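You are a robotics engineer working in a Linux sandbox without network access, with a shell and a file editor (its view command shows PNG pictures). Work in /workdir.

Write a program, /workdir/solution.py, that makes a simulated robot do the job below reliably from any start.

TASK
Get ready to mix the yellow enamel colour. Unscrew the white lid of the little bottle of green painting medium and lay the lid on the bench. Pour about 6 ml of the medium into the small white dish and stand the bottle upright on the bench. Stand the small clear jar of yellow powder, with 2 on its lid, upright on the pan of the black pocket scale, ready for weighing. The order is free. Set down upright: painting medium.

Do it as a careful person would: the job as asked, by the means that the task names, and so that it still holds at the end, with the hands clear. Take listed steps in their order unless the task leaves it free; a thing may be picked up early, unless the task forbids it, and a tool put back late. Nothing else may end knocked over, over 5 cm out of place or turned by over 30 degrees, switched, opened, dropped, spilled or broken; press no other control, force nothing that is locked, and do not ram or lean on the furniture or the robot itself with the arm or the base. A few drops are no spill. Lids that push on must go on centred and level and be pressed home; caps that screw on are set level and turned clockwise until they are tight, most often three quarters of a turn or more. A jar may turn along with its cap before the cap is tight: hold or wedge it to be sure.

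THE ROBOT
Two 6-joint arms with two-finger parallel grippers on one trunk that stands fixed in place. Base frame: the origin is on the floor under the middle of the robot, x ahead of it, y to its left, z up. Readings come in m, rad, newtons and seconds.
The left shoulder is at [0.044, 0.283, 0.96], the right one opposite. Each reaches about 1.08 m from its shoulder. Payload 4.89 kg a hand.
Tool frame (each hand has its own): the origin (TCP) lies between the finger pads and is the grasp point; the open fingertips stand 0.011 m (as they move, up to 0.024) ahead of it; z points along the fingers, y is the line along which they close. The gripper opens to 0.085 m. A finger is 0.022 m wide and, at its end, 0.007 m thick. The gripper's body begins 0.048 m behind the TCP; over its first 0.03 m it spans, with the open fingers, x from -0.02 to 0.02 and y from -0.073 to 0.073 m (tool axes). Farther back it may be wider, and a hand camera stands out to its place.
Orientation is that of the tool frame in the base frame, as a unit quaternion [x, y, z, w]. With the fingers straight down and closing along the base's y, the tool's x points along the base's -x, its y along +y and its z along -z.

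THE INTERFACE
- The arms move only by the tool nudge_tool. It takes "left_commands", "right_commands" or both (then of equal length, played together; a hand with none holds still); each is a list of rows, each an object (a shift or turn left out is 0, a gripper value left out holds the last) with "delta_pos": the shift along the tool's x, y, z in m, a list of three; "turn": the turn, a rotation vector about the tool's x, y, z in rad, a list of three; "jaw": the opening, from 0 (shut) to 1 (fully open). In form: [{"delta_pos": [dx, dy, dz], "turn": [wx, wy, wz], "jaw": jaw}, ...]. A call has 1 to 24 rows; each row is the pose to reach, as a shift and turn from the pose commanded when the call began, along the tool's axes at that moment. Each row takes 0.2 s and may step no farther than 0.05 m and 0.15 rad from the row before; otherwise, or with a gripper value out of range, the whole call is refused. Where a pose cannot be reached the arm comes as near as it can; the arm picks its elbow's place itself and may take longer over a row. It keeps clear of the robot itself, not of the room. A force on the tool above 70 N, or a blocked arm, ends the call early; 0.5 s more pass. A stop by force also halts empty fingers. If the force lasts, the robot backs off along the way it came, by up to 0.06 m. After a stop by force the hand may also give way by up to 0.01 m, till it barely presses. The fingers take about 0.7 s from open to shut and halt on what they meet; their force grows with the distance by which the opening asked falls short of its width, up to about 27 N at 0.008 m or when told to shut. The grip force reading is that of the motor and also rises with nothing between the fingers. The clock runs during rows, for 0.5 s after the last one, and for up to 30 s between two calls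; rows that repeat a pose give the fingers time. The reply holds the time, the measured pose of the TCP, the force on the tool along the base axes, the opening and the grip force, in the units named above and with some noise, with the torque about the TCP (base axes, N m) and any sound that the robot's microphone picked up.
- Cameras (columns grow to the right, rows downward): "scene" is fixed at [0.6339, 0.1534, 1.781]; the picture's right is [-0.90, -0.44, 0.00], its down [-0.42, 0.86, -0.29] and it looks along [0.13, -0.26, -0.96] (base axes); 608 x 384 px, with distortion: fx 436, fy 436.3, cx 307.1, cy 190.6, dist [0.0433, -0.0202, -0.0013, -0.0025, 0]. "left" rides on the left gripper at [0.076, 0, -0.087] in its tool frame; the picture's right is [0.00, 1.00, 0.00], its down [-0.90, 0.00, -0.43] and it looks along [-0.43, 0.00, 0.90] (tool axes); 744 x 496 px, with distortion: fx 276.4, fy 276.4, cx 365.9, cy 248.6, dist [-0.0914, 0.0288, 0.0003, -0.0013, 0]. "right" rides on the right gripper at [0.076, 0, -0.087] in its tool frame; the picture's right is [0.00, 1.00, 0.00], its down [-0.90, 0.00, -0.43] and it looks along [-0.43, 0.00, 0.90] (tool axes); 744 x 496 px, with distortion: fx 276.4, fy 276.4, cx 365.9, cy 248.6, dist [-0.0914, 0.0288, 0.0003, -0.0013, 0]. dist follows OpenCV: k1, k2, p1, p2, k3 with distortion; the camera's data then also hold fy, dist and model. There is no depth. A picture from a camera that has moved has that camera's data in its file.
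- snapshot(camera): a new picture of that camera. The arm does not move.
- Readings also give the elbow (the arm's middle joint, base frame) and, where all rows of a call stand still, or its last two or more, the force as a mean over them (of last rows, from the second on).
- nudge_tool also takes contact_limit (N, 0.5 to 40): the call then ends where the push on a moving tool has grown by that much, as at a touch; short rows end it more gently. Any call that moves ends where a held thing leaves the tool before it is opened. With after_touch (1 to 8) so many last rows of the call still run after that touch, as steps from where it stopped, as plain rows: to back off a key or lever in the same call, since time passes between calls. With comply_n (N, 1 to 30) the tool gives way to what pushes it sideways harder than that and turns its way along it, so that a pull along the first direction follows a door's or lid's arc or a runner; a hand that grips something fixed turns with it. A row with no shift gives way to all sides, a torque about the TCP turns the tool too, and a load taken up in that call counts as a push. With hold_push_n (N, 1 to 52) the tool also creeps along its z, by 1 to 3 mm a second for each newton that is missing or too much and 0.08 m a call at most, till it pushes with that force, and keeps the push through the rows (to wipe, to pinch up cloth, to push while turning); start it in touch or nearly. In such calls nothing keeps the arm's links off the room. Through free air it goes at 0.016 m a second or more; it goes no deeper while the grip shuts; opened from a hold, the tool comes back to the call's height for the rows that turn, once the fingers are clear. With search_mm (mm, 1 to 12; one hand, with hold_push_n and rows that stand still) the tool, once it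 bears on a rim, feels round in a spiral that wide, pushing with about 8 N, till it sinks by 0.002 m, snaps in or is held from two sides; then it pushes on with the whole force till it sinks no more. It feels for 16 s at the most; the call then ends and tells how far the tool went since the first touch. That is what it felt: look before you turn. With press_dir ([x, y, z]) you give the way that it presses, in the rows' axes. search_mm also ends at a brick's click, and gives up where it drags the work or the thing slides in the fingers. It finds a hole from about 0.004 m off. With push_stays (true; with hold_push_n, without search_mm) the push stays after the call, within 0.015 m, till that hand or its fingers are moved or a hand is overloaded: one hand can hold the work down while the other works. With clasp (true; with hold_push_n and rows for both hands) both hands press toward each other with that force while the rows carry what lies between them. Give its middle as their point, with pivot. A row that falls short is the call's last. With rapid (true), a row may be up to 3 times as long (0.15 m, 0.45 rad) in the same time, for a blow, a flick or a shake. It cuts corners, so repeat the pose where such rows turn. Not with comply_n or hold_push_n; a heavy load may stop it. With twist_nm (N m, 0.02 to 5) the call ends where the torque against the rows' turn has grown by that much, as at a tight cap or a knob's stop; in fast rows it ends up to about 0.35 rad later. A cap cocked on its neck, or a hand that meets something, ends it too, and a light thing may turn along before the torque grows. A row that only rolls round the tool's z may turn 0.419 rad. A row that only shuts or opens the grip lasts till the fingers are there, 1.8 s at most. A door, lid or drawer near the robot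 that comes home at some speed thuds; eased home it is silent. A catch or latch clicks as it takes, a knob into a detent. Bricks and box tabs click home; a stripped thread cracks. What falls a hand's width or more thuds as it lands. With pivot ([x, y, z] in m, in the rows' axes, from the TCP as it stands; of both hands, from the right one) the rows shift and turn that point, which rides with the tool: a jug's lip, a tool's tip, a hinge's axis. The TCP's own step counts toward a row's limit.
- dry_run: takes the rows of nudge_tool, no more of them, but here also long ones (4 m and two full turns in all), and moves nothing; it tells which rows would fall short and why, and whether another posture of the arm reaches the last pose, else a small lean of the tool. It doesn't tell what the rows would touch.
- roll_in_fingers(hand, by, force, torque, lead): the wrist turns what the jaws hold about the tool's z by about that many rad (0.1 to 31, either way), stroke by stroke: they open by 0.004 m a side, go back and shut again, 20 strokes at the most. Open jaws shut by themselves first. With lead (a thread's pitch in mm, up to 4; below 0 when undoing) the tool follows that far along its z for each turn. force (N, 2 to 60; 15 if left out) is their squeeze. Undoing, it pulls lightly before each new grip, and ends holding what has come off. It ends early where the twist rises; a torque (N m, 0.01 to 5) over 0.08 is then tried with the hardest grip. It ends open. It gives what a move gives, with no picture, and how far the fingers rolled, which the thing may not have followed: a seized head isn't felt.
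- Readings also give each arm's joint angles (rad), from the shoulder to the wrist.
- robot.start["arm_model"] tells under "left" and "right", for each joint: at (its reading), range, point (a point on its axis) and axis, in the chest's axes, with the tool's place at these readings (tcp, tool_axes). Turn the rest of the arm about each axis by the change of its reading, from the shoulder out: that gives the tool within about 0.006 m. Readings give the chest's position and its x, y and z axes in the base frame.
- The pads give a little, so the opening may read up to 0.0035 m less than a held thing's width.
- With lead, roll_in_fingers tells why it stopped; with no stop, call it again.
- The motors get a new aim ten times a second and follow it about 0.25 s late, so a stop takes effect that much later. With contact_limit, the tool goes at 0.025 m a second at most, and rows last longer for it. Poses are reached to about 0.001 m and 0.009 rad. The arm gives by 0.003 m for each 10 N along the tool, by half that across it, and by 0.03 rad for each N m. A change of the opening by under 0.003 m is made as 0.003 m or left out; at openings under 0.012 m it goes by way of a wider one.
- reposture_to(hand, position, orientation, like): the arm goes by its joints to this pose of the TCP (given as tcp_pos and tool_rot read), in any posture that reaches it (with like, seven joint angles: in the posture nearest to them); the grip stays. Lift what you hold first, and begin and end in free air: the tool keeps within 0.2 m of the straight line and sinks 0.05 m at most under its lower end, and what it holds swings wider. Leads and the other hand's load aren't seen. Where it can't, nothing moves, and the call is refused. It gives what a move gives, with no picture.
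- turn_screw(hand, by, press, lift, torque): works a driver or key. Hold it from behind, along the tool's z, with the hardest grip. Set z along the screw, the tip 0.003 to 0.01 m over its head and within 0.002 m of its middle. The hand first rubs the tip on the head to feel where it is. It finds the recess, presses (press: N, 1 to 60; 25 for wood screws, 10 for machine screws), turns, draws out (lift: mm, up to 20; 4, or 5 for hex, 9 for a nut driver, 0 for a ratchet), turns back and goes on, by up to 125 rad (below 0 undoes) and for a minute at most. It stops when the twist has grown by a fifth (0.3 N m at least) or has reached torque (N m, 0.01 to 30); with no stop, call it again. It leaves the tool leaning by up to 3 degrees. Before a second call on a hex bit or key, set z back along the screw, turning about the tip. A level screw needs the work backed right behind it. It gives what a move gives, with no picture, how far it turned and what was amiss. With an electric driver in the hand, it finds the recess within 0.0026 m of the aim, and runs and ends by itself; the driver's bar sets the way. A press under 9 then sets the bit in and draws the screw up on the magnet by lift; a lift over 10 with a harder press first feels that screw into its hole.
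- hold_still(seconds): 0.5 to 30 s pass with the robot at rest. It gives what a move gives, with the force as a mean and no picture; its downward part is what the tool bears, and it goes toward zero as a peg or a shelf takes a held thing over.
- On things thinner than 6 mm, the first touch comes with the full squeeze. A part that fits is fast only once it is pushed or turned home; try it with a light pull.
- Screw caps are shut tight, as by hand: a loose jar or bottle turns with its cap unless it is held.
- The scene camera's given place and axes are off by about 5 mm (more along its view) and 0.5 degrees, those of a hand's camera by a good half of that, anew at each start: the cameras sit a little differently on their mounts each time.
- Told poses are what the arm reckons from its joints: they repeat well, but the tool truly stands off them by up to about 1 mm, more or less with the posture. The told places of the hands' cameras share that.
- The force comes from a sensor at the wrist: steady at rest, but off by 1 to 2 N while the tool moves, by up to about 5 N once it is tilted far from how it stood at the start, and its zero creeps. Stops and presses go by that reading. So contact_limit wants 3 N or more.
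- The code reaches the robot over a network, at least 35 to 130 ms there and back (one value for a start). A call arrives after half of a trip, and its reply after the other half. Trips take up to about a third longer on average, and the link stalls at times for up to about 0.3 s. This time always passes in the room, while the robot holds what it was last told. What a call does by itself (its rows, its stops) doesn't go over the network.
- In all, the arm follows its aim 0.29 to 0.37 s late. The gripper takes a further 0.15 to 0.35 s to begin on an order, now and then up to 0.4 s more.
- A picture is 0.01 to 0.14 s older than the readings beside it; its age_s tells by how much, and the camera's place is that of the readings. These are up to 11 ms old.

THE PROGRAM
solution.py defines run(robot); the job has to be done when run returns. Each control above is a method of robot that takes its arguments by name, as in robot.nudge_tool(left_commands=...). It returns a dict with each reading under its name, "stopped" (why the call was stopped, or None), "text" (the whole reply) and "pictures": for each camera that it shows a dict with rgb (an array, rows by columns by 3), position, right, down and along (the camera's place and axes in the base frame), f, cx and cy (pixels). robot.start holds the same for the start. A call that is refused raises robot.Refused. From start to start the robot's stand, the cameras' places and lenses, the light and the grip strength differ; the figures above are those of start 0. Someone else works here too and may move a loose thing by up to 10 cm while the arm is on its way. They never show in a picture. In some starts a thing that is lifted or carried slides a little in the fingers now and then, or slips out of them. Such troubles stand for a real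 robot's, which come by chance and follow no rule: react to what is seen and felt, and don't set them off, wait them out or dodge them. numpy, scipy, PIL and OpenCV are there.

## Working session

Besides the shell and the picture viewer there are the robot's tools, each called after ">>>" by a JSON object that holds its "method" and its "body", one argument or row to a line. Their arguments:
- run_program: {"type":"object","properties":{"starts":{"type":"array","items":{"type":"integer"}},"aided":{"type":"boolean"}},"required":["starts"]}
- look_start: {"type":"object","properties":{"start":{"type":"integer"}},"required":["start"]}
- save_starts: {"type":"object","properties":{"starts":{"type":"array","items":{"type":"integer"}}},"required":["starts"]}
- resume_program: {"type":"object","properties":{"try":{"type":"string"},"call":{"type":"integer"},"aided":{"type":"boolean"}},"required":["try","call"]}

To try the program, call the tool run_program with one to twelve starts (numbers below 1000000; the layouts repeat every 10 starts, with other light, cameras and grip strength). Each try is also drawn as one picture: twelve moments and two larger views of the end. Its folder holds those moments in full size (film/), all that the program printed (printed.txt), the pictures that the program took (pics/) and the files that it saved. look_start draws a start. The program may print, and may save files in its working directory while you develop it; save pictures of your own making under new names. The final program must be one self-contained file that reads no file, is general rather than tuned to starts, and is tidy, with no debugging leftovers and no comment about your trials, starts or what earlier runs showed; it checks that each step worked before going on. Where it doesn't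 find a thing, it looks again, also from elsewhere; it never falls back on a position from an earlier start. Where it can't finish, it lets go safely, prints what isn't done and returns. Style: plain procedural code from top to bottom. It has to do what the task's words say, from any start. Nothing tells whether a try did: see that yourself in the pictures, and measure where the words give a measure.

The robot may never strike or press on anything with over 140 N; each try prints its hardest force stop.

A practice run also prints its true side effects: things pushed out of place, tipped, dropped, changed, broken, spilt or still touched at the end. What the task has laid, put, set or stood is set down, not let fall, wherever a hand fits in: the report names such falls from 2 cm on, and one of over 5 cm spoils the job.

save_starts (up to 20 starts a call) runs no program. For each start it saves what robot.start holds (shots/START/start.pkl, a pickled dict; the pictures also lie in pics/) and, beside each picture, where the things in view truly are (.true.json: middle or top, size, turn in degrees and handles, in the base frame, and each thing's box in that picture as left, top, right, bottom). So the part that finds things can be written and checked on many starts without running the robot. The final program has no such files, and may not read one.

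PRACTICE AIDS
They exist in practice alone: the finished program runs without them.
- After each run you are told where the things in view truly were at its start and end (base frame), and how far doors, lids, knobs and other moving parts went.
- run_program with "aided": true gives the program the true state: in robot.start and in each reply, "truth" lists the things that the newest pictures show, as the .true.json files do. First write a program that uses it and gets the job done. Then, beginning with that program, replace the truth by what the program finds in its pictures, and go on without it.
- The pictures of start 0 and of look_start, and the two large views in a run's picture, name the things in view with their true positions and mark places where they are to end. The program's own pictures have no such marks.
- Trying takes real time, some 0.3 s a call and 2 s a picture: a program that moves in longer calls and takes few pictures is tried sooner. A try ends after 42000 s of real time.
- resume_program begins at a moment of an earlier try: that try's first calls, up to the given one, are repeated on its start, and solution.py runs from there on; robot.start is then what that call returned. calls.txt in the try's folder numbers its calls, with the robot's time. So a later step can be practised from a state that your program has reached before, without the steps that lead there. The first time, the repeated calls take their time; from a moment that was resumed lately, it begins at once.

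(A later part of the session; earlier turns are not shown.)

>>> {"method": "resume_program", "body": {
  "try": "008_start2",
  "call": 122,
  "aided": true
}}

```text
start 2: the program ran to its end; ended at 216 s after 17 calls; force stops 0; side effects: medium is still touched; picture: runs/011_start2/film.png
truly, at the start (base frame, m): painting medium bottle middle [0.7, 0.08, 0.825], turned -90.0 degrees; white mixing dish middle [0.8, -0.06, 0.81], turned -90.0 degrees; work bench top [0.88, 0.25, 0.8], turned -90.0 degrees; yellow powder jar middle [0.781, 0.217, 0.809], turned -90.0 degrees; scale pan top [0.685, -0.28, 0.819], turned -90.0 degrees; sky blue paint pot lid middle [0.665, -0.122, 0.827], turned -90.0 degrees; leaf green paint pot lid middle [0.665, -0.066, 0.827], turned -90.0 degrees; sky blue paint pot middle [0.665, -0.122, 0.815], turned -90.0 degrees; leaf green paint pot middle [0.665, -0.066, 0.815], turned -90.0 degrees; red paint pot lid middle [0.665, -0.01, 0.827], turned -90.0 degrees; red paint pot middle [0.665, -0.01, 0.815], turned -90.0 degrees; mixing spatula middle [0.618, 0.148, 0.804], turned -92.0 degrees; pocket scale middle [0.705, -0.28, 0.809], turned -90.0 degrees; painting medium bottle lid middle [0.7, 0.08, 0.846], turned -90.0 degrees; powder spoon middle [0.65, 0.151, 0.803], turned -86.0 degrees; scale tare key middle [0.751, -0.248, 0.815], slid to -0.0 (shut 0.0, open 0.002)
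truly, at the end (base frame, m): painting medium bottle middle [0.7, 0.081, 0.895], turned -91.0 degrees; white mixing dish middle [0.8, -0.06, 0.81], turned -90.0 degrees; work bench top [0.88, 0.25, 0.8], turned -90.0 degrees; blue mixing dish middle [0.775, -0.125, 0.81], turned -90.0 degrees; jar lid middle [0.777, 0.067, 0.815], turned -90.0 degrees; jar lid middle [0.791, 0.103, 0.815], turned -90.0 degrees; pink powder jar middle [0.778, 0.066, 0.809], turned -90.0 degrees; jar lid middle [0.781, 0.14, 0.815], turned -90.0 degrees; rinse water tub middle [0.92, -0.095, 0.844], turned -90.0 degrees; maroon powder jar middle [0.791, 0.103, 0.809], turned -90.0 degrees; red paint pot lid middle [0.665, -0.01, 0.827], turned -90.0 degrees; painting medium bottle lid middle [0.725, -0.19, 0.805], turned -65.0 degrees; powder spoon middle [0.65, 0.151, 0.803], turned -86.0 degrees; red paint pot middle [0.665, -0.01, 0.815], turned -90.0 degrees; sky blue paint pot lid middle [0.665, -0.122, 0.827], turned -90.0 degrees; leaf green paint pot lid middle [0.665, -0.066, 0.827], turned -90.0 degrees
truly, parts that move: scale tare key slides from 0 (shut) to 2 (open) mm: -0 at the start, -0 to -0 on the way, -0 at the end
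 0.0001] 0.0064 [0.11, 1.04, 0.0, 1.044, 1.901, 0.372, 1.37] [2.1, 1.8, -1.0] 0.0273
left at [0.7027 0.0942 0.8953] err [0.0008 0.0009 0.0006] 0.006 [-0.04, 0.752, 0.0, 1.45, 1.6, 0.454, 0.918] [2.7, 1.3, -0.5] 0.0273
right at [0.681  0.0103 0.8698] err [0.0008 0.0005 0.0002] 0.0034 [0.122, 0.806, 0.0, 1.696, 2.824, 0.457, 1.934] [2.9, -0.3, 1.7] 0.0848
right at [ 0.7999 -0.0963  0.8555] err [-0.0001 -0.0013  0.0005] 0.0026 [0.117, 0.824, 0.0, 1.22, 2.098, 1.138, 1.7] [0.8, 1.6, 0.3] 0.0848
END.............................................................................................................................................................................................................................................................................................................................................................................................................................................................................................................................................................................................................................................................................................................................................................................................................................................................................................................................................................................................................................................................................................................................................................................................................................................................................................................................................................................................................................................................................................................................................................................................................................................................................................................................................................................................................................................................................................................................................................................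...................................................................................................
```

```bash
cd /workdir/dev; (cat base.py e9.py; echo "S=([0,90],[-4,-4]); GAP=0.003; DELTA=0; A0=38; PLAN=[np.r_[np.linspace(38,66,6)[1:],[66]*7]]") > ../solution.py
```

```text
(no output)
```

>>> {"method": "resume_program", "body": {
  "try": "008_start2",
  "call": 122,
  "aided": true
}}

```text
start 2: the program ran to its end; ended at 216 s after 17 calls; force stops 0; side effects: medium is still touched; picture: runs/012_start2/film.png
truly, at the start (base frame, m): painting medium bottle middle [0.7, 0.08, 0.825], turned -90.0 degrees; white mixing dish middle [0.8, -0.06, 0.81], turned -90.0 degrees; work bench top [0.88, 0.25, 0.8], turned -90.0 degrees; yellow powder jar middle [0.781, 0.217, 0.809], turned -90.0 degrees; scale pan top [0.685, -0.28, 0.819], turned -90.0 degrees; sky blue paint pot lid middle [0.665, -0.122, 0.827], turned -90.0 degrees; leaf green paint pot lid middle [0.665, -0.066, 0.827], turned -90.0 degrees; sky blue paint pot middle [0.665, -0.122, 0.815], turned -90.0 degrees; leaf green paint pot middle [0.665, -0.066, 0.815], turned -90.0 degrees; red paint pot lid middle [0.665, -0.01, 0.827], turned -90.0 degrees; red paint pot middle [0.665, -0.01, 0.815], turned -90.0 degrees; mixing spatula middle [0.618, 0.148, 0.804], turned -92.0 degrees; pocket scale middle [0.705, -0.28, 0.809], turned -90.0 degrees; painting medium bottle lid middle [0.7, 0.08, 0.846], turned -90.0 degrees; powder spoon middle [0.65, 0.151, 0.803], turned -86.0 degrees; scale tare key middle [0.751, -0.248, 0.815], slid to -0.0 (shut 0.0, open 0.002)
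truly, at the end (base frame, m): painting medium bottle middle [0.699, 0.081, 0.895], turned -90.0 degrees; white mixing dish middle [0.8, -0.06, 0.81], turned -90.0 degrees; work bench top [0.88, 0.25, 0.8], turned -90.0 degrees; blue mixing dish middle [0.775, -0.125, 0.81], turned -90.0 degrees; jar lid middle [0.777, 0.067, 0.815], turned -90.0 degrees; jar lid middle [0.791, 0.103, 0.815], turned -90.0 degrees; pink powder jar middle [0.778, 0.066, 0.809], turned -90.0 degrees; jar lid middle [0.781, 0.14, 0.815], turned -90.0 degrees; rinse water tub middle [0.92, -0.095, 0.844], turned -90.0 degrees; maroon powder jar middle [0.791, 0.103, 0.809], turned -90.0 degrees; red paint pot lid middle [0.665, -0.01, 0.827], turned -90.0 degrees; painting medium bottle lid middle [0.725, -0.19, 0.805], turned -65.0 degrees; powder spoon middle [0.65, 0.151, 0.803], turned -86.0 degrees; red paint pot middle [0.665, -0.01, 0.815], turned -90.0 degrees; sky blue paint pot lid middle [0.665, -0.122, 0.827], turned -90.0 degrees; leaf green paint pot lid middle [0.665, -0.066, 0.827], turned -90.0 degrees
truly, parts that move: scale tare key slides from 0 (shut) to 2 (open) mm: -0 at the start, -0 to -0 on the way, -0 at the end
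 [0.117, 1.042, 0.0, 1.04, 1.911, 0.374, 1.388] [1.9, 1.2, -0.7] 0.0273
left at [0.7021 0.0937 0.8946] err [ 0.0002  0.0004 -0.0001] 0.0053 [-0.042, 0.754, 0.0, 1.454, 1.595, 0.443, 0.908] [2.0, 0.9, -1.0] 0.0273
right at [0.6801 0.0099 0.8697] err [-0.0001  0.0001  0.0001] 0.0043 [0.122, 0.803, 0.0, 1.698, 2.813, 0.459, 1.918] [2.6, -0.3, 1.2] 0.0848
right at [ 0.7996 -0.096   0.8549] err [-0.0004 -0.001  -0.0001] 0.004 [0.115, 0.826, 0.0, 1.223, 2.101, 1.133, 1.702] [1.1, 1.4, 0.1] 0.0848
END.............................................................................................................................................................................................................................................................................................................................................................................................................................................................................................................................................................................................................................................................................................................................................................................................................................................................................................................................................................................................................................................................................................................................................................................................................................................................................................................................................................................................................................................................................................................................................................................................................................................................................................................................................................................................................................................................................................................................................................................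...................................................................................................
```

```bash
cd /workdir/dev; python3 pourev.py 008:2 010:2 011:2 012:2
```

```text
008:2 rim 24.90 h0 0.2 h1 18.4 poured -8.94 pool r 18.59 V 8.33  V-poured 17.26
010:2 rim 24.82 h0 0.2 h1 23.0 poured -11.19 pool r 17.61 V 6.51  V-poured 17.71
011:2 rim 24.81 h0 0.2 h1 0.3 poured -0.05 pool r 17.83 V 6.91  V-poured 6.96
012:2 rim 24.80 h0 0.2 h1 22.9 poured -11.15 pool r 17.58 V 6.46  V-poured 17.61
```

View /workdir/pics/m.png

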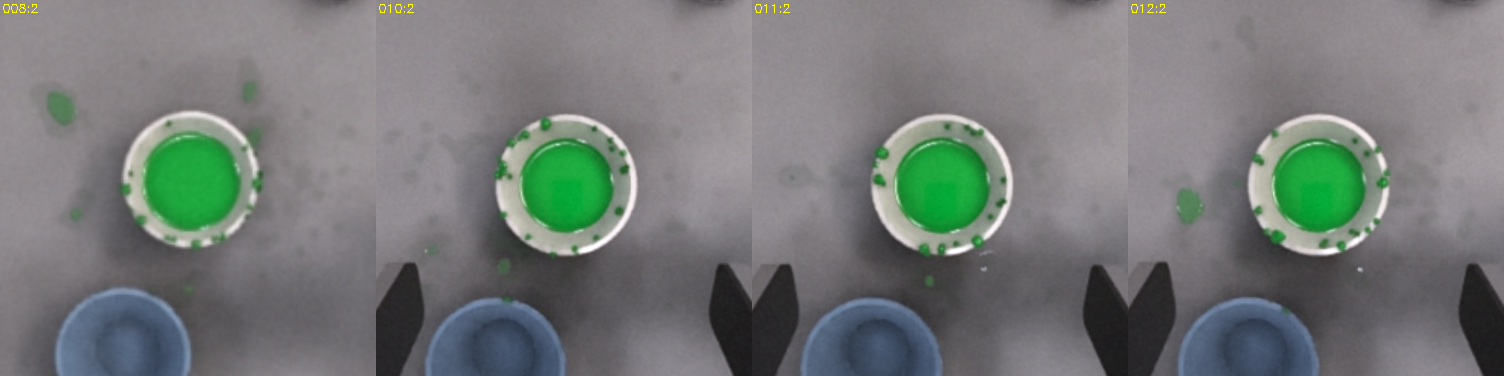

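```bash
cd /workdir; ls; ls dev runs; cat dev/base.py; cat dev/e7.py
```

```text
dev
pics
runs
shots
solution.py
start0
dev:
base.py
cal.py
e1.py
e2.py
e3.py
e4.py
e5.py
e6.py
e7.py
e8.py
e9.py
fix.pkl
geo.py
kin.py
meas.py
mont.py
pourev.py
tagm.py

runs:
002_start1
003_start1
004_start1
005_start1
006_start1
007_start1
008_start0
008_start2
008_start3
008_start4
009_start2
010_start2
011_start2
012_start2
import math, pickle, time
import cv2
import numpy as np
from scipy.spatial.transform import Rotation as Rot

NOW = {}
UP = np.array([0.0, 0.0, 1.0])

def unit(v):
    v = np.asarray(v, float)
    return v / np.linalg.norm(v)

def note(reply):
    NOW.update(reply)
    return reply

def pose(hand):
    return np.array(NOW[hand + "_tcp_pos"], float), Rot.from_quat(NOW[hand + "_tool_rot"]).as_matrix()

def tool_axes(heading, lean):
    """Fingers lean from straight down toward the heading; camera on the upper / front side."""
    h = np.array([math.cos(heading), math.sin(heading), 0.0])
    z = math.sin(lean) * h - math.cos(lean) * UP
    x = math.cos(lean) * h + math.sin(lean) * UP
    return np.column_stack([x, np.cross(z, x), z])

def move(robot, hand, pos=None, rot=None, jaw=None, step=0.04, turn=0.13, **kw):
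    while True:
        p, R = pose(hand)
        if pos is None: pos = p
        if rot is None: rot = R
        d = R.T @ (np.asarray(pos) - p)
        w = Rot.from_matrix(R.T @ rot).as_rotvec()
        n = max(1, math.ceil(np.linalg.norm(d) / step), math.ceil(np.linalg.norm(w) / turn))
        rows = []
        for i in range(1, min(n, 24) + 1):
            row = {"delta_pos": (d * i / n).tolist(), "turn": (w * i / n).tolist()}
            if jaw is not None: row["jaw"] = jaw
            rows.append(row)
        r = note(robot.nudge_tool(**{hand + "_commands": rows}, **kw))
        if r["stopped"]: print("STOP", r["stopped"])
        if n <= 24 or r["stopped"]:
            p, R = pose(hand)
            print(hand, 'at', p.round(4), 'err', (p - pos).round(4), round(float(Rot.from_matrix(R.T @ rot).magnitude()), 4), NOW[hand + '_joint angles'], NOW[hand+'_wrist_force'], NOW[hand+'_grip_width'])
            return r

def grip(robot, hand, width):
    r = note(robot.nudge_tool(**{hand + "_commands": [{"jaw": width / 0.085}]}))
    print(hand, 'grip', NOW[hand+'_grip_width'], NOW[hand+'_finger_force'], NOW[hand+'_wrist_force'], r['stopped'])
    return r

SHOTS = []
def snap(robot, cam, tag=''):
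    r = note(robot.snapshot(camera=cam))
    pic = r["pictures"][cam]
    pickle.dump({'pic': pic, 'now': {k: v for k, v in NOW.items() if k not in ('pictures',)}}, open(f"snap{len(SHOTS):03d}_{cam}_{tag}.pkl", "wb"))
    SHOTS.append(1)
    return pic

def truth(name):
    for t in TRUTH.values():
        if t['name'] == name: return t
TRUTH = {}
def tr(key='medium'):
    print('   TRUTH', [(t['name'][-6:], t['centre'], t['yaw'], t['tilt'], t['foot_top_z'], {k:v for k,v in t.items() if k not in ('name','centre','yaw','tilt','foot_top_z','size')}) for t in NOW['truth'] if key in t['name']])
def project(pic, pts):
    d = np.asarray(pts, float) - pic["position"]
    z = np.maximum(d @ pic["along"], 1e-6)
    x, y = d @ pic["right"] / z, d @ pic["down"] / z
    k1, k2, p1, p2, k3 = pic.get("dist", np.zeros(5))
    r2 = x * x + y * y
    g = 1 + r2 * (k1 + r2 * (k2 + r2 * k3))
    u = x * g + 2 * p1 * x * y + p2 * (r2 + 2 * x * x)
    v = y * g + p1 * (r2 + 2 * y * y) + 2 * p2 * x * y
    return np.stack([pic["cx"] + pic["f"] * u, pic["cy"] + pic.get("fy", pic["f"]) * v], -1)
def rays(pic, px):
    K = np.array([[pic["f"], 0, pic["cx"]], [0, pic.get("fy", pic["f"]), pic["cy"]], [0, 0, 1]])
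    n = cv2.undistortPointsIter(np.asarray(px, float).reshape(-1, 1, 2), K, np.asarray(pic.get("dist", np.zeros(5)), float), None, None, (3, 30, 1e-6))[:, 0]
    return n[:, :1] * pic["right"] + n[:, 1:] * pic["down"] + pic["along"]
def follow(robot, hand, poses, **kw):
    p, R = pose(hand)
    rows = [{"delta_pos": (R.T @ (q - p)).tolist(), "turn": Rot.from_matrix(R.T @ S).as_rotvec().tolist()} for q, S in poses]
    r = note(robot.nudge_tool(**{hand + "_commands": rows}, **kw))
    if r['stopped']: print('STOP', r['stopped'])
    return r
LAST = {}
def T(name):
    return LAST[name]
def watch(tag):
    for t in NOW.get('truth') or []:
        n = t['name']
        if n == 'jar lid': continue
        c = t.get('centre', t.get('top'))
        if n in LAST:
            o = LAST[n].get('centre', LAST[n].get('top'))
            if np.abs(np.array(c) - o).max() > 0.0015 or abs(t.get('tilt', 0) - LAST[n].get('tilt', 0)) > 1:
                rel = {h: (pose(h)[1].T @ (np.array(c) - pose(h)[0]) * 1000).round().tolist() for h in ('left', 'right') if np.linalg.norm(pose(h)[0] - c) < 0.06}
                print('  MOVED', NOW['t'], tag, n, c, t.get('tilt'), t.get('yaw'), rel)
        LAST[n] = t
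_note = note
def note(r):
    _note(r); watch(''); return r
def foot(name):
    t = T(name); c = np.array(t.get('centre', t.get('top')))
    if 'centre' in t: c[2] = 0.8
    return c
DOWN = tool_axes(math.pi, 0)
def carry_jar(robot, hand, dest):
    for attempt in range(3):
        move(robot, hand, foot('yellow powder jar') + [0, 0, 0.12], DOWN, jaw=0.65)
        snap(robot, hand, 'jarhigh')
        move(robot, hand, foot('yellow powder jar') + [0, 0, 0.06], DOWN)
        snap(robot, hand, 'jarnear')
        J = foot('yellow powder jar')
        move(robot, hand, J + [0, 0, 0.05], DOWN)
        move(robot, hand, J + [0, 0, 0.0255], DOWN, contact_limit=6)
        snap(robot, hand, 'jaraxis')
        grip(robot, hand, 0)
        move(robot, hand, J + [0, 0, 0.09], DOWN, step=0.02)
        snap(robot, hand, 'jarheld')
        if NOW[hand + '_grip_width'] > 0.02:
            move(robot, hand, dest() * [1, 1, 0] + [0, 0, 0.89], DOWN, step=0.025)
            snap(robot, hand, 'jarover')
        if NOW[hand + '_grip_width'] > 0.02:
            P = dest()
            move(robot, hand, P + [0, 0, 0.037], DOWN, step=0.02)
            move(robot, hand, P + [0, 0, 0.023], DOWN, step=0.001, contact_limit=3)
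        ok = NOW[hand + '_grip_width'] > 0.02
        grip(robot, hand, 0.055)
        move(robot, hand, pose(hand)[0] * [1, 1, 0] + [0, 0, 0.93], DOWN)
        snap(robot, hand, 'jarset')
        if ok: return
def run(robot):
    note(robot.start)
    for hand, s in (('right', -1), ('left', 1)):
        for k, (P, hd, ln) in enumerate([((0.76, 0.16, 1.04), 180, 0), ((0.72, 0.08, 1.02), 135, 10), ((0.70, 0.10, 1.0), 90, 25), ((0.70, 0.2, 1.0), 180, -15), ((0.74, 0.2, 1.0), 235, 20), ((0.74, 0.24, 0.98), 270, 55)]):
            move(robot, hand, np.array(P) * [1, s, 1], tool_axes(s * math.radians(hd), math.radians(ln)))
            snap(robot, hand, f'survey{k}')
        move(robot, hand, [0.6, s * 0.3, 1.08], DOWN)
    carry_jar(robot, 'left', lambda: foot('work bench') + [-0.14, -0.255, 0])
    move(robot, 'left', [0.6, 0.3, 1.08], DOWN)
    carry_jar(robot, 'right', lambda: foot('scale pan'))
    move(robot, 'right', foot('white mixing dish') + [0, 0, 0.13], DOWN); snap(robot, 'right', 'dish')
    move(robot, 'right', [0.6, -0.3, 1.08], DOWN)
    move(robot, 'left', foot('painting medium bottle') + [0, 0, 0.13], DOWN); snap(robot, 'left', 'bottletop')
    hd = math.radians(-103)
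    R0 = tool_axes(hd, math.radians(69))
    G = lambda: foot('painting medium bottle') + [0, 0, 0.020] - 0.014 * R0[:, 2]
    move(robot, 'left', G() - 0.06 * R0[:, 2] + 0.1 * UP, R0, jaw=0.56); snap(robot, 'left', 'bottlefar')
    move(robot, 'left', G() - 0.06 * R0[:, 2], R0); snap(robot, 'left', 'bottlenear')
    B = foot('painting medium bottle')
    move(robot, 'left', G() - 0.05 * R0[:, 2], R0)
    move(robot, 'left', G(), R0, contact_limit=6)
    snap(robot, 'left', 'bottlein')
    grip(robot, 'left', 0)
    p, R0 = pose('left')
    snap(robot, 'left', 'bottleheld')
    move(robot, 'right', B + [0, -0.1, 0.18], tool_axes(hd, 0), jaw=0.5)
    move(robot, 'right', B + [0, 0.0, 0.10], None); snap(robot, 'right', 'lidtop')
    z = 0.065
    for k in range(14):
        move(robot, 'right', B + [0, 0.0, z], tool_axes(hd - 0.5, 0))
        grip(robot, 'right', 0)
        z += 0.0025 / 6.28
        move(robot, 'right', B + [0, 0.0, z], tool_axes(hd + 0.5, 0))
        if k >= 5:
            r = move(robot, 'right', B + [0, 0.0, z + 0.008], None, step=0.0007, contact_limit=5)
            if not r['stopped']: break
        grip(robot, 'right', 0.04)
    print('strokes', k + 1)
    move(robot, 'right', B + [0, 0.0, 0.09], None, step=0.01)
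    L = foot('work bench') + [-0.155, -0.44, 0]
    move(robot, 'right', L + [0, 0, 0.08], tool_axes(-math.pi / 2, 0), step=0.025); snap(robot, 'right', 'lidheld')
    move(robot, 'right', L + [0, 0, 0.034], None)
    move(robot, 'right', L + [0, 0, 0.018], None, step=0.001, contact_limit=3)
    grip(robot, 'right', 0.045)
    move(robot, 'right', L + [0, 0, 0.12], None); snap(robot, 'right', 'lidset')
    move(robot, 'right', L + [-0.03, 0, 0.17], DOWN, jaw=1)
    move(robot, 'right', B + [-0.02, -0.1, 0.15], tool_axes(math.radians(88), math.radians(65)))
    move(robot, 'right', B + [-0.02, -0.07, 0.07], None)
    def level(tag):
        move(robot, 'left', p + [0, 0, 0.07], R0, step=0.01)
        note(robot.hold_still(seconds=1.5))
        snap(robot, 'right', tag); snap(robot, 'left', tag)
    snap(robot, 'right', 'standing'); snap(robot, 'left', 'standing')
    level('before')
    view = pose('right')
    D = foot('white mixing dish')
    move(robot, 'right', D + [-0.07, -0.10, 0.08], tool_axes(math.radians(80), math.radians(50)))
    hp = math.radians(-100)
    h = np.array([math.cos(hp), math.sin(hp), 0]); ax = np.cross(UP, h)
    R1 = Rot.from_rotvec(UP * (hp - hd + math.radians(18 if D[0] > 0.82 else 0))).as_matrix() @ R0
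    mouth = R0.T @ (B + 0.05 * UP - p)
    S = 0.002; GAP = 0.003 + (0.002 if D[0] > 0.82 else 0)
    def at(deg, lift=0):
        th = math.radians(deg)
        Q = Rot.from_rotvec(ax * th).as_matrix()
        along = min(0.05, (0.025 + S) / max(math.sin(th), 1e-3))
        z = max(0.02 + along * math.cos(th) + GAP, 0.05 * math.cos(th) + 0.004)
        return D + S * h + UP * (z + lift) - Q @ (R1 @ mouth + 0.014 * h), Q @ R1
    move(robot, 'left', *at(0, 0.03), step=0.012, turn=0.05)
    snap(robot, 'left', 'overdish'); D = foot('white mixing dish')
    move(robot, 'left', *at(0, 0.03), step=0.012)
    follow(robot, 'left', [at(a, 0.03 * (1 - a / 30)) for a in np.linspace(0, 30, 13)[1:]])
    snap(robot, 'right', 'p30'); snap(robot, 'left', 'p30')
    follow(robot, 'left', [at(x) for x in np.r_[np.linspace(30, 69, 20)[1:], [69] * 5]])
    snap(robot, 'left', 'p69')
    follow(robot, 'left', [at(x) for x in np.linspace(69, 35, 9)[1:]])
    follow(robot, 'left', [at(a, 0.03 * (1 - a / 35)) for a in np.linspace(35, 0, 10)[1:]])
    move(robot, 'left', p + [0, 0, 0.07], R0, step=0.012, turn=0.05)
    snap(robot, 'right', 'pool')
    move(robot, 'right', *view)
    level('after')
    move(robot, 'left', p + [0, 0, 0.012], R0, step=0.01)
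    move(robot, 'left', p - [0, 0, 0.003], R0, step=0.001, contact_limit=3)
    snap(robot, 'right', 'stood'); snap(robot, 'left', 'stood')
    grip(robot, 'left', 0.048)
    move(robot, 'left', p - 0.06 * R0[:, 2], R0, step=0.015)
    snap(robot, 'left', 'free')
    move(robot, 'left', p - 0.06 * R0[:, 2] + [0, 0.1, 0.15], R0)
    move(robot, 'right', D + [0, -0.06, 0.13], tool_axes(math.radians(90), math.radians(25))); snap(robot, 'right', 'pooltop')
    print('END' + '.' * 2000)
```

```bash
cd /workdir/dev; cat kin.py cal.py meas.py geo.py pourev.py e9.py tagm.py
```

```text
from base import *
START = pickle.load(open('/workdir/shots/1/start.pkl','rb'))
MODEL = START['arm_model']; CH=np.array([0,0,0.96])
def fk(hand,q):
    m=MODEL[hand]; R=np.eye(3); t=np.zeros(3); pts=[];axs=[]
    for i in range(7):
        p=R@np.array(m['point'][i])+t; a=R@np.array(m['axis'][i])
        pts.append(p+CH); axs.append(a)
        S=Rot.from_rotvec(a*(q[i]-m['at'][i])).as_matrix()
        R=S@R; t=S@(t-p)+p
    return R@np.array(m['tcp'])+t+CH, R@np.array(m['tool_axes']).T, np.array(pts), np.array(axs)
def ik(hand,pos,rot,q=None):
    q=np.array(MODEL[hand]['at'] if q is None else q,float)
    for it in range(200):
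        p,R,pts,axs=fk(hand,q)
        e=np.r_[pos-p,0.3*Rot.from_matrix(rot@R.T).as_rotvec()]
        if np.linalg.norm(e)<2e-4: break
        J=np.vstack([np.cross(axs,p-pts).T,0.3*axs.T])
        dq=J.T@np.linalg.solve(J@J.T+1e-5*np.eye(6),e)
        q+=dq*min(1,0.15/np.abs(dq).max())
    return q,np.linalg.norm(e)
if __name__=='__main__':
    np.set_printoptions(precision=3,suppress=True,linewidth=150)
    p,R,pts,axs=fk('left',[0.005, 0.845, 0.0, 1.911, 3.15, 0.339, 1.983]); print(p,pts)
    for B in ([0.65,0.03,0.82],[0.75,0.03,0.82]):
      for lean in (72,66,60):
        for hd in (-130,-120,-110,-100,-90,-60,-30,0):
            R1=tool_axes(math.radians(hd),math.radians(lean))
            q,e=ik('left',np.array(B)+[0,0,.1],tool_axes(math.radians(-90),0))
            q,e=ik('left',np.array(B)+[0,0,.1],tool_axes(math.radians(hd),0),q)
            q,e=ik('left',np.array(B)-0.011*R1[:,2],R1,q)
            pts=fk('left',q)[2]
            print(B[0],lean,hd,q,round(e,3),pts[4],pts[5],pts[6])
from meas import *
import itertools
def load(f): return pickle.load(open(f,'rb'))
def mounted(pic, fix):
    axes = np.column_stack([pic["right"], pic["down"], pic["along"]])
    turned = axes @ Rot.from_rotvec(fix[3:]).as_matrix()
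    return dict(pic, position=pic["position"] + axes @ fix[:3], right=turned[:, 0], down=turned[:, 1], along=turned[:, 2])
def crossing(a, pa, b, pb):
    u, v = rays(a, pa), rays(b, pb)
    n = np.cross(u, v); nn = (n * n).sum(1)
    base = b["position"] - a["position"]
    s = (np.cross(base, v) * n).sum(1) / nn
    t = (np.cross(base, u) * n).sum(1) / nn
    return a["position"] + s[:, None] * u, n @ base / np.sqrt(nn), np.hypot(s, t), np.minimum(s,t)
def calibrate(pics, verbose=True):
    sift = cv2.SIFT_create(contrastThreshold=0.02, enable_precise_upscale=True)
    feats = []
    for pic in pics:
        g = cv2.normalize(cv2.cvtColor(pic["rgb"], cv2.COLOR_RGB2GRAY), None, 0, 255, cv2.NORM_MINMAX)
        k, d = sift.detectAndCompute(g, None)
        keep = [i for i, p in enumerate(k) if p.size < 12]
        feats.append((np.array([k[i].pt for i in keep]), d[keep]))
    pairs = []
    for i, j in itertools.combinations(range(len(pics)), 2):
        m = [(a.queryIdx, a.trainIdx) for a, b in cv2.BFMatcher().knnMatch(feats[i][1], feats[j][1], 2) if a.distance < 0.8 * b.distance]
        if not m: continue
        m = np.array(m); pa, pb = feats[i][0][m[:, 0]], feats[j][0][m[:, 1]]
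        P, miss, dist, near = crossing(pics[i], pa, pics[j], pb)
        ok = (abs(miss) < 0.015) & (near > 0.14) & (dist < 0.7)
        if ok.sum(): pairs.append((i, pa[ok], j, pb[ok]))
    def res(fix, full=False):
        ps = [mounted(p, fix) for p in pics]
        out = [crossing(ps[i], pa, ps[j], pb) for i, pa, j, pb in pairs]
        if full: return np.vstack([o[0] for o in out])
        return np.concatenate([o[1] / o[2] * 276 for o in out] + [fix / [0.01, 0.01, 0.01, 0.02, 0.02, 0.02]])
    x = np.zeros(6)
    for fs in (2, 0.3):
        s = least_squares(res, x, loss='cauchy', f_scale=fs, x_scale=0.003); x = s.x
    P = res(x, True)[abs(s.fun[:-6]) < 0.5]
    if verbose: print(len(s.fun), len(P), (x * 1000).round(1), np.median(abs(s.fun)).round(2), np.histogram(P[:, 2], np.arange(0.793, 0.824, 0.002))[0])
    return x
if __name__ == '__main__':
    FIX = {}
    for s in (0, 2, 3, 4):
        for h in ('left', 'right'):
            pics = [load(f)['pic'] for f in sorted(glob.glob(f'../runs/008_start{s}/*{h}_survey*'))]
            print(s, h); FIX[s, h] = calibrate(pics); calibrate(pics[:5])
    pickle.dump(FIX, open('fix.pkl', 'wb'))
from base import *
import glob,sys
from scipy.optimize import least_squares
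np.set_printoptions(precision=4,suppress=True,linewidth=150)
ANG=np.linspace(0,2*np.pi,72,endpoint=False)
def circle(c,r): return np.asarray(c)+r*np.c_[np.cos(ANG),np.sin(ANG),0*ANG]
def green_outline(pic, near, rad=90, S=4):
    u,v=project(pic,near).round().astype(int)
    x0,y0=max(0,u-rad),max(0,v-rad)
    im=pic['rgb'][y0:v+rad,x0:u+rad].astype(np.float32)
    g=im[...,1]-0.5*(im[...,0]+im[...,2])
    g=cv2.resize(g,None,fx=S,fy=S,interpolation=cv2.INTER_CUBIC)
    mx=cv2.dilate(cv2.GaussianBlur(g,(0,0),3),np.ones((21,21)))
    m=((g>0.5*mx)&(g>14)).astype(np.uint8)
    m=cv2.morphologyEx(m,cv2.MORPH_OPEN,cv2.getStructuringElement(2,(17,17)))
    cs,_=cv2.findContours(m,0,1)
    c=max(cs,key=lambda c: cv2.pointPolygonTest(cv2.convexHull(c),(float((u-x0)*S),float((v-y0)*S)),True))
    return (c[::6,0]+0.5)/S-0.5+[x0,y0]
def hull_dist(poly,pts):
    h=cv2.convexHull(poly.astype(np.float32),returnPoints=False)[:,0]
    a=poly[h]; e=np.roll(a,-1,0)-a; n=np.c_[e[:,1],-e[:,0]]/np.linalg.norm(e,axis=1)[:,None]
    return ((pts[:,None]-a)*n).sum(-1).max(1)
def fit_col(f):
    d=pickle.load(open(f,'rb')); pic=d['pic']; n=d['now']
    p=np.array(n['left_tcp_pos']); R=Rot.from_quat(n['left_tool_rot']).as_matrix()
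    foot=p+0.011*R[:,2]-0.02*UP
    pts=green_outline(pic,foot+0.015*UP); pts=pts[pts[:,1]>2]
    def res(x):
        c=foot+[x[0],x[1],0]
        return np.r_[hull_dist(project(pic,np.r_[circle(c+x[2]*UP,x[4]),circle(c+x[3]*UP,x[4])]),pts),x[:2]/0.001]
    s=least_squares(res,[0,0,0.002,0.03,0.0125],loss='cauchy',f_scale=0.5,x_scale=0.001,diff_step=None)
    print(f.split('/')[-1],(s.x*1000).round(2),'h',round(1000*(s.x[3]-s.x[2]),2),'V',round(np.pi*s.x[4]**2*(s.x[3]-s.x[2])*1e6,2),np.median(abs(s.fun)).round(2))
def fit_pool(fs,D):
    ds=[pickle.load(open(f,'rb'))['pic'] for f in fs]
    P=[green_outline(p,D+0.01*UP) for p in ds]
    def res(x):
        return np.concatenate([hull_dist(project(p,circle(D+x[:3],x[3])),q) for p,q in zip(ds,P)]+[x[:2]/0.001])
    s=least_squares(res,[0,0,0.01,0.017],loss='cauchy',f_scale=0.5,x_scale=0.001)
    print('pool',[f.split('/')[-1] for f in fs],(s.x*1000).round(2),np.median(abs(s.fun)).round(2))
if __name__=='__main__':
    for f in sorted(glob.glob('../runs/006_start1/snap00[345]_right*'))+sorted(glob.glob('../runs/007_start1/*right_before*'))+glob.glob('../runs/007_start1/*right_after*'): fit_col(f)
    fit_pool(glob.glob('../runs/007_start1/*right_after*'),np.array([0.75,-0.11,0.8]))
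    fit_pool(glob.glob('../runs/006_start1/*right_b70*'),np.array([0.75,-0.11,0.8]))
    fit_pool(glob.glob('../runs/006_start1/*left_b70*'),np.array([0.75,-0.11,0.8]))
    # dish overlays
    D=np.array([0.75,-0.11,0.8]); ims=[]
    for f in glob.glob('../runs/007_start1/*right_before*')+glob.glob('../runs/006_start1/*left_b45*')+glob.glob('../runs/002_start1/snap004*'):
        pic=pickle.load(open(f,'rb'))['pic']
        for z in (0.02,0.002):
            g=np.linspace(-0.03,0.03,301); X,Y=np.meshgrid(g,g)
            px=project(pic,D+np.stack([X,Y,0*X+z],-1)).astype(np.float32)
            im=cv2.remap(pic['rgb'][...,::-1],px[...,0],px[...,1],cv2.INTER_CUBIC)
            im=cv2.normalize(im,None,0,255,cv2.NORM_MINMAX)
            for r in ((25,23) if z>0.01 else (12,14)):
                for a in ANG[::3]: cv2.circle(im,(int(round(150+5*r*np.cos(a))),int(round(150+5*r*np.sin(a)))),1,(0,0,255),-1)
            ims.append(im)
    cv2.imwrite('../pics/m.png',np.hstack(ims))
from cal import *
from scipy.ndimage import map_coordinates, gaussian_filter1d
FIX=pickle.load(open('fix.pkl','rb'))
def get(run,s,h,tag):
    d=load(sorted(glob.glob(f'../runs/{run}_start{s}/*{h}_{tag}.pkl'))[0]); return mounted(d['pic'],FIX[s,h]), d['now']
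def samp(pic,img,P):
    px=project(pic,P); return map_coordinates(img,[px[...,1],px[...,0]],order=1,mode='nearest')
DIRS=np.c_[np.cos(ANG),np.sin(ANG),0*ANG]
def edge_pts(pic,img,c,r,w,sign=-1):
    rr=np.arange(r-w,r+w,0.0001)
    prof=samp(pic,img,c+rr[None,:,None]*DIRS[:,None])
    g=sign*gaussian_filter1d(prof,5,axis=1,order=1)
    return project(pic,c+rr[g.argmax(1)][:,None]*DIRS)
def gray(p): return p['rgb'].astype(float).mean(2)
def green(p):
    im=p['rgb'].astype(float); return im[...,1]-0.5*(im[...,0]+im[...,2])
def fit_circle(pics,f,c,r,w,fixz=False):
    for it in range(2):
        E=[edge_pts(p,f(p),c,r,w) for p in pics]
        def res(x):
            out=[]
            for p,e in zip(pics,E):
                d=rays(p,e); P=p['position']+d*((x[2]-p['position'][2])/d[:,2])[:,None]
                out.append(np.linalg.norm(P[:,:2]-x[:2],axis=1)-x[3])
            return np.r_[np.concatenate(out)*1000,[(x[2]-c[2])*1e5]*50 if fixz else []]
        s=least_squares(res,np.r_[c,r],loss='cauchy',f_scale=0.3,x_scale=0.001); c,r=s.x[:3],s.x[3]; w=0.002
    return s.x
OFF={0:[0.1,0,0],1:[0,0,0],2:[0.05,0.05,0]}
def off(s): return np.array(OFF[s%10%3])
if __name__=='__main__':
  ims=[]
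  for s in (0,2,3,4):
    D=np.array([0.75,-0.11,0.8])+off(s); B=np.array([0.65,0.03,0.8])+off(s)
    ps=[get('008',s,'right',t)[0] for t in ('dish','pool','pooltop','survey0','survey2','survey4')]
    rim=fit_circle(ps,gray,D+0.02*UP,0.025,0.003)
    print(s,'rim',(rim-np.r_[D,0])*1000)
    print('  pool',(fit_circle(ps[1:3],green,D+0.011*UP,0.018,0.004)-np.r_[D,0])*1000)
    print('  lid',(fit_circle([get('008',s,'left',t)[0] for t in ('survey1','survey2')],gray,B+0.052*UP,0.016,0.003)-np.r_[B,0])*1000)
    rr=np.arange(0.008,0.028,0.001)
    for z in (0.002,):
        g=np.linspace(-0.03,0.03,301); X,Y=np.meshgrid(g,g)
        for p in (ps[0],get('008',s,'right','p30')[0]):
            im=np.stack([samp(p,p['rgb'][...,k].astype(float),rim[:3]+np.stack([X,Y,0*X+z-0.02],-1)) for k in (2,1,0)],-1)
            im=cv2.normalize(im,None,0,255,cv2.NORM_MINMAX).astype(np.uint8)
            for a in ANG[::4]: cv2.circle(im,(int(round(150+5*12.5*np.cos(a))),int(round(150+5*12.5*np.sin(a)))),1,(0,0,255),-1)
            ims.append(im[40:260,40:260])
    for t in ('before','after'):
        pic,n=get('008',s,'right',t)
        p=np.array(n['left_tcp_pos']); R=Rot.from_quat(n['left_tool_rot']).as_matrix()
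        foot=p+0.014*R[:,2]-0.02*UP
        pts=green_outline(pic,foot+0.015*UP)
        def res(x):
            c=foot+[x[0],x[1],0]
            return np.r_[hull_dist(project(pic,np.r_[circle(c+x[2]*UP,x[4]),circle(c+x[3]*UP,x[4])]),pts),x[:2]/0.001]
        q=least_squares(res,[0,0,0.002,0.036 if t=='before' else 0.022,0.0125],loss='cauchy',f_scale=0.5,x_scale=0.001)
        print('  ',t,q.x*1000, foot, [t['centre'] for t in n['truth'] if t['name']=='painting medium bottle'])
  cv2.imwrite('../pics/m.png',np.hstack(ims))
from geo import *
def level(run,s,t):
    pic,n=get(run,s,'right',t)
    p=np.array(n['left_tcp_pos']); R=Rot.from_quat(n['left_tool_rot']).as_matrix()
    foot=p+0.014*R[:,2]-0.02*UP
    h=unit((foot-pic['position'])*[1,1,0]); side=np.cross(UP,h)
    zz=np.arange(-0.008,0.046,0.0001); out=[]
    for sg in (-1,1):
        a=np.linspace(-0.5,0.5,15)
        P=foot+0.0122*(sg*np.cos(a)[:,None]*h+np.sin(a)[:,None]*side)
        prof=np.median(samp(pic,green(pic),P[:,None]+zz[:,None]*UP),0)
        out.append(zz[(-sg*gaussian_filter1d(prof,6,order=1)).argmax()])
    return (out[1]-out[0])*1000
ims=[]
for a in sys.argv[1:]:
    run,s=a.split(':'); s=int(s)
    D=np.array([0.75,-0.11,0.8])+off(s)
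    pic=get(run,s,'right','pooltop')[0]
    rim=fit_circle([pic],gray,D+0.02*UP,0.025,0.003,True)
    r=0.0175
    for it in range(3):
        r=fit_circle([pic],green,D+(0.002+(r-0.0126)/0.556)*UP,r,0.003,True)[3]*0.025/rim[3]
    hh=(r-0.0126)/0.556; V=np.pi*hh/3*(r*r+r*0.0126+0.0126**2)*1e6
    h0,h1=level(run,s,'before'),level(run,s,'after')
    print(a,f'rim {rim[3]*1000:.2f} h0 {h0:.1f} h1 {h1:.1f} poured {(h0-h1)*0.491:.2f} pool r {r*1000:.2f} V {V:.2f}  V-poured {V-(h0-h1)*0.491:.2f}')
    g=np.linspace(-0.075,0.075,376); X,Y=np.meshgrid(g,g)
    im=np.stack([samp(pic,pic['rgb'][...,k].astype(float),D+np.stack([X,-Y,0*X],-1)) for k in (2,1,0)],-1)
    im=np.clip(im/np.median(im,(0,1))*130,0,255).astype(np.uint8).copy(); cv2.putText(im,a,(2,12),0,0.4,(0,255,255),1); ims.append(im)
cv2.imwrite('../pics/m.png',np.hstack(ims[-4:]))
def run(robot):
    note(robot.start)
    T = {t['name']: t for t in robot.start['truth']}
    D = np.array(T['white mixing dish']['centre']); D[2] = 0.8
    p, R0 = pose('left'); view = pose('right')
    mouth = R0.T @ (0.014 * R0[:, 2] + 0.03 * UP)
    snap(robot, 'right', 'before')
    move(robot, 'right', D + [-0.07, -0.10, 0.08], tool_axes(math.radians(80), math.radians(50)))
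    hd = math.radians(-103); hp = math.radians(-100)
    h = np.array([math.cos(hp), math.sin(hp), 0]); ax = np.cross(UP, h)
    R1 = Rot.from_rotvec(UP * (hp - hd + math.radians(DELTA))).as_matrix() @ R0
    def at(deg, lift=0):
        th = math.radians(deg)
        s = np.interp(deg, *S) / 1000
        Q = Rot.from_rotvec(ax * th).as_matrix()
        along = min(0.05, (0.025 + s) / max(math.sin(th), 1e-3))
        z = max(0.02 + along * math.cos(th) + GAP, 0.05 * math.cos(th) + 0.003)
        return D + s * h + UP * (z + lift) - Q @ (R1 @ mouth + 0.014 * h), Q @ R1
    move(robot, 'left', *at(0, 0.03), step=0.012, turn=0.05)
    follow(robot, 'left', [at(a, 0.03 * (1 - a / A0)) for a in np.linspace(0, A0, 19)[1:]])
    note(robot.hold_still(seconds=1))
    snap(robot, 'right', 'p0')
    for k, rows in enumerate(PLAN):
        follow(robot, 'left', [at(x) for x in rows])
        snap(robot, 'right', f'p{k+1}')
    follow(robot, 'left', [at(x) for x in np.linspace(rows[-1], 35, 9)[1:]])
    follow(robot, 'left', [at(a, 0.03 * (1 - a / 35)) for a in np.linspace(35, 0, 10)[1:]])
    move(robot, 'left', p, R0, step=0.012, turn=0.05)
    move(robot, 'right', *view)
    note(robot.hold_still(seconds=1.5))
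    snap(robot, 'right', 'after')
    move(robot, 'right', D + [0, -0.035, 0.055], tool_axes(math.radians(90), math.radians(25)))
    note(robot.hold_still(seconds=0.5)); snap(robot, 'right', 'pooltop')
    print('END' + '.' * 2000)
#!/usr/bin/env python3
# tagm.py out cols scale crop globs...   (pickled snapshots)
import sys, cv2, numpy as np, glob, pickle
out, cols, scale, crop = sys.argv[1], int(sys.argv[2]), float(sys.argv[3]), sys.argv[4]
ims=[]
for f in sys.argv[5:]:
    im=pickle.load(open(f,'rb'))['pic']['rgb'][...,::-1].copy()
    if crop!='-':
        x0,y0,x1,y1=map(int,crop.split(',')); im=im[y0:y1,x0:x1]
    im=cv2.resize(im,None,fx=scale,fy=scale,interpolation=cv2.INTER_CUBIC if scale>=1 else cv2.INTER_AREA)
    parts=f.split('/')
    cv2.putText(im,parts[-2].split('start')[-1]+' '+parts[-1][4:-4],(2,12),0,0.4,(0,255,255),1)
    ims.append(im)
h=max(i.shape[0] for i in ims); w=max(i.shape[1] for i in ims)
rows=(len(ims)+cols-1)//cols
M=np.zeros((rows*h,cols*w,3),np.uint8)
for k,i in enumerate(ims): M[k//cols*h:k//cols*h+i.shape[0],k%cols*w:k%cols*w+i.shape[1]]=i
cv2.imwrite('/workdir/pics/'+out,M)
```

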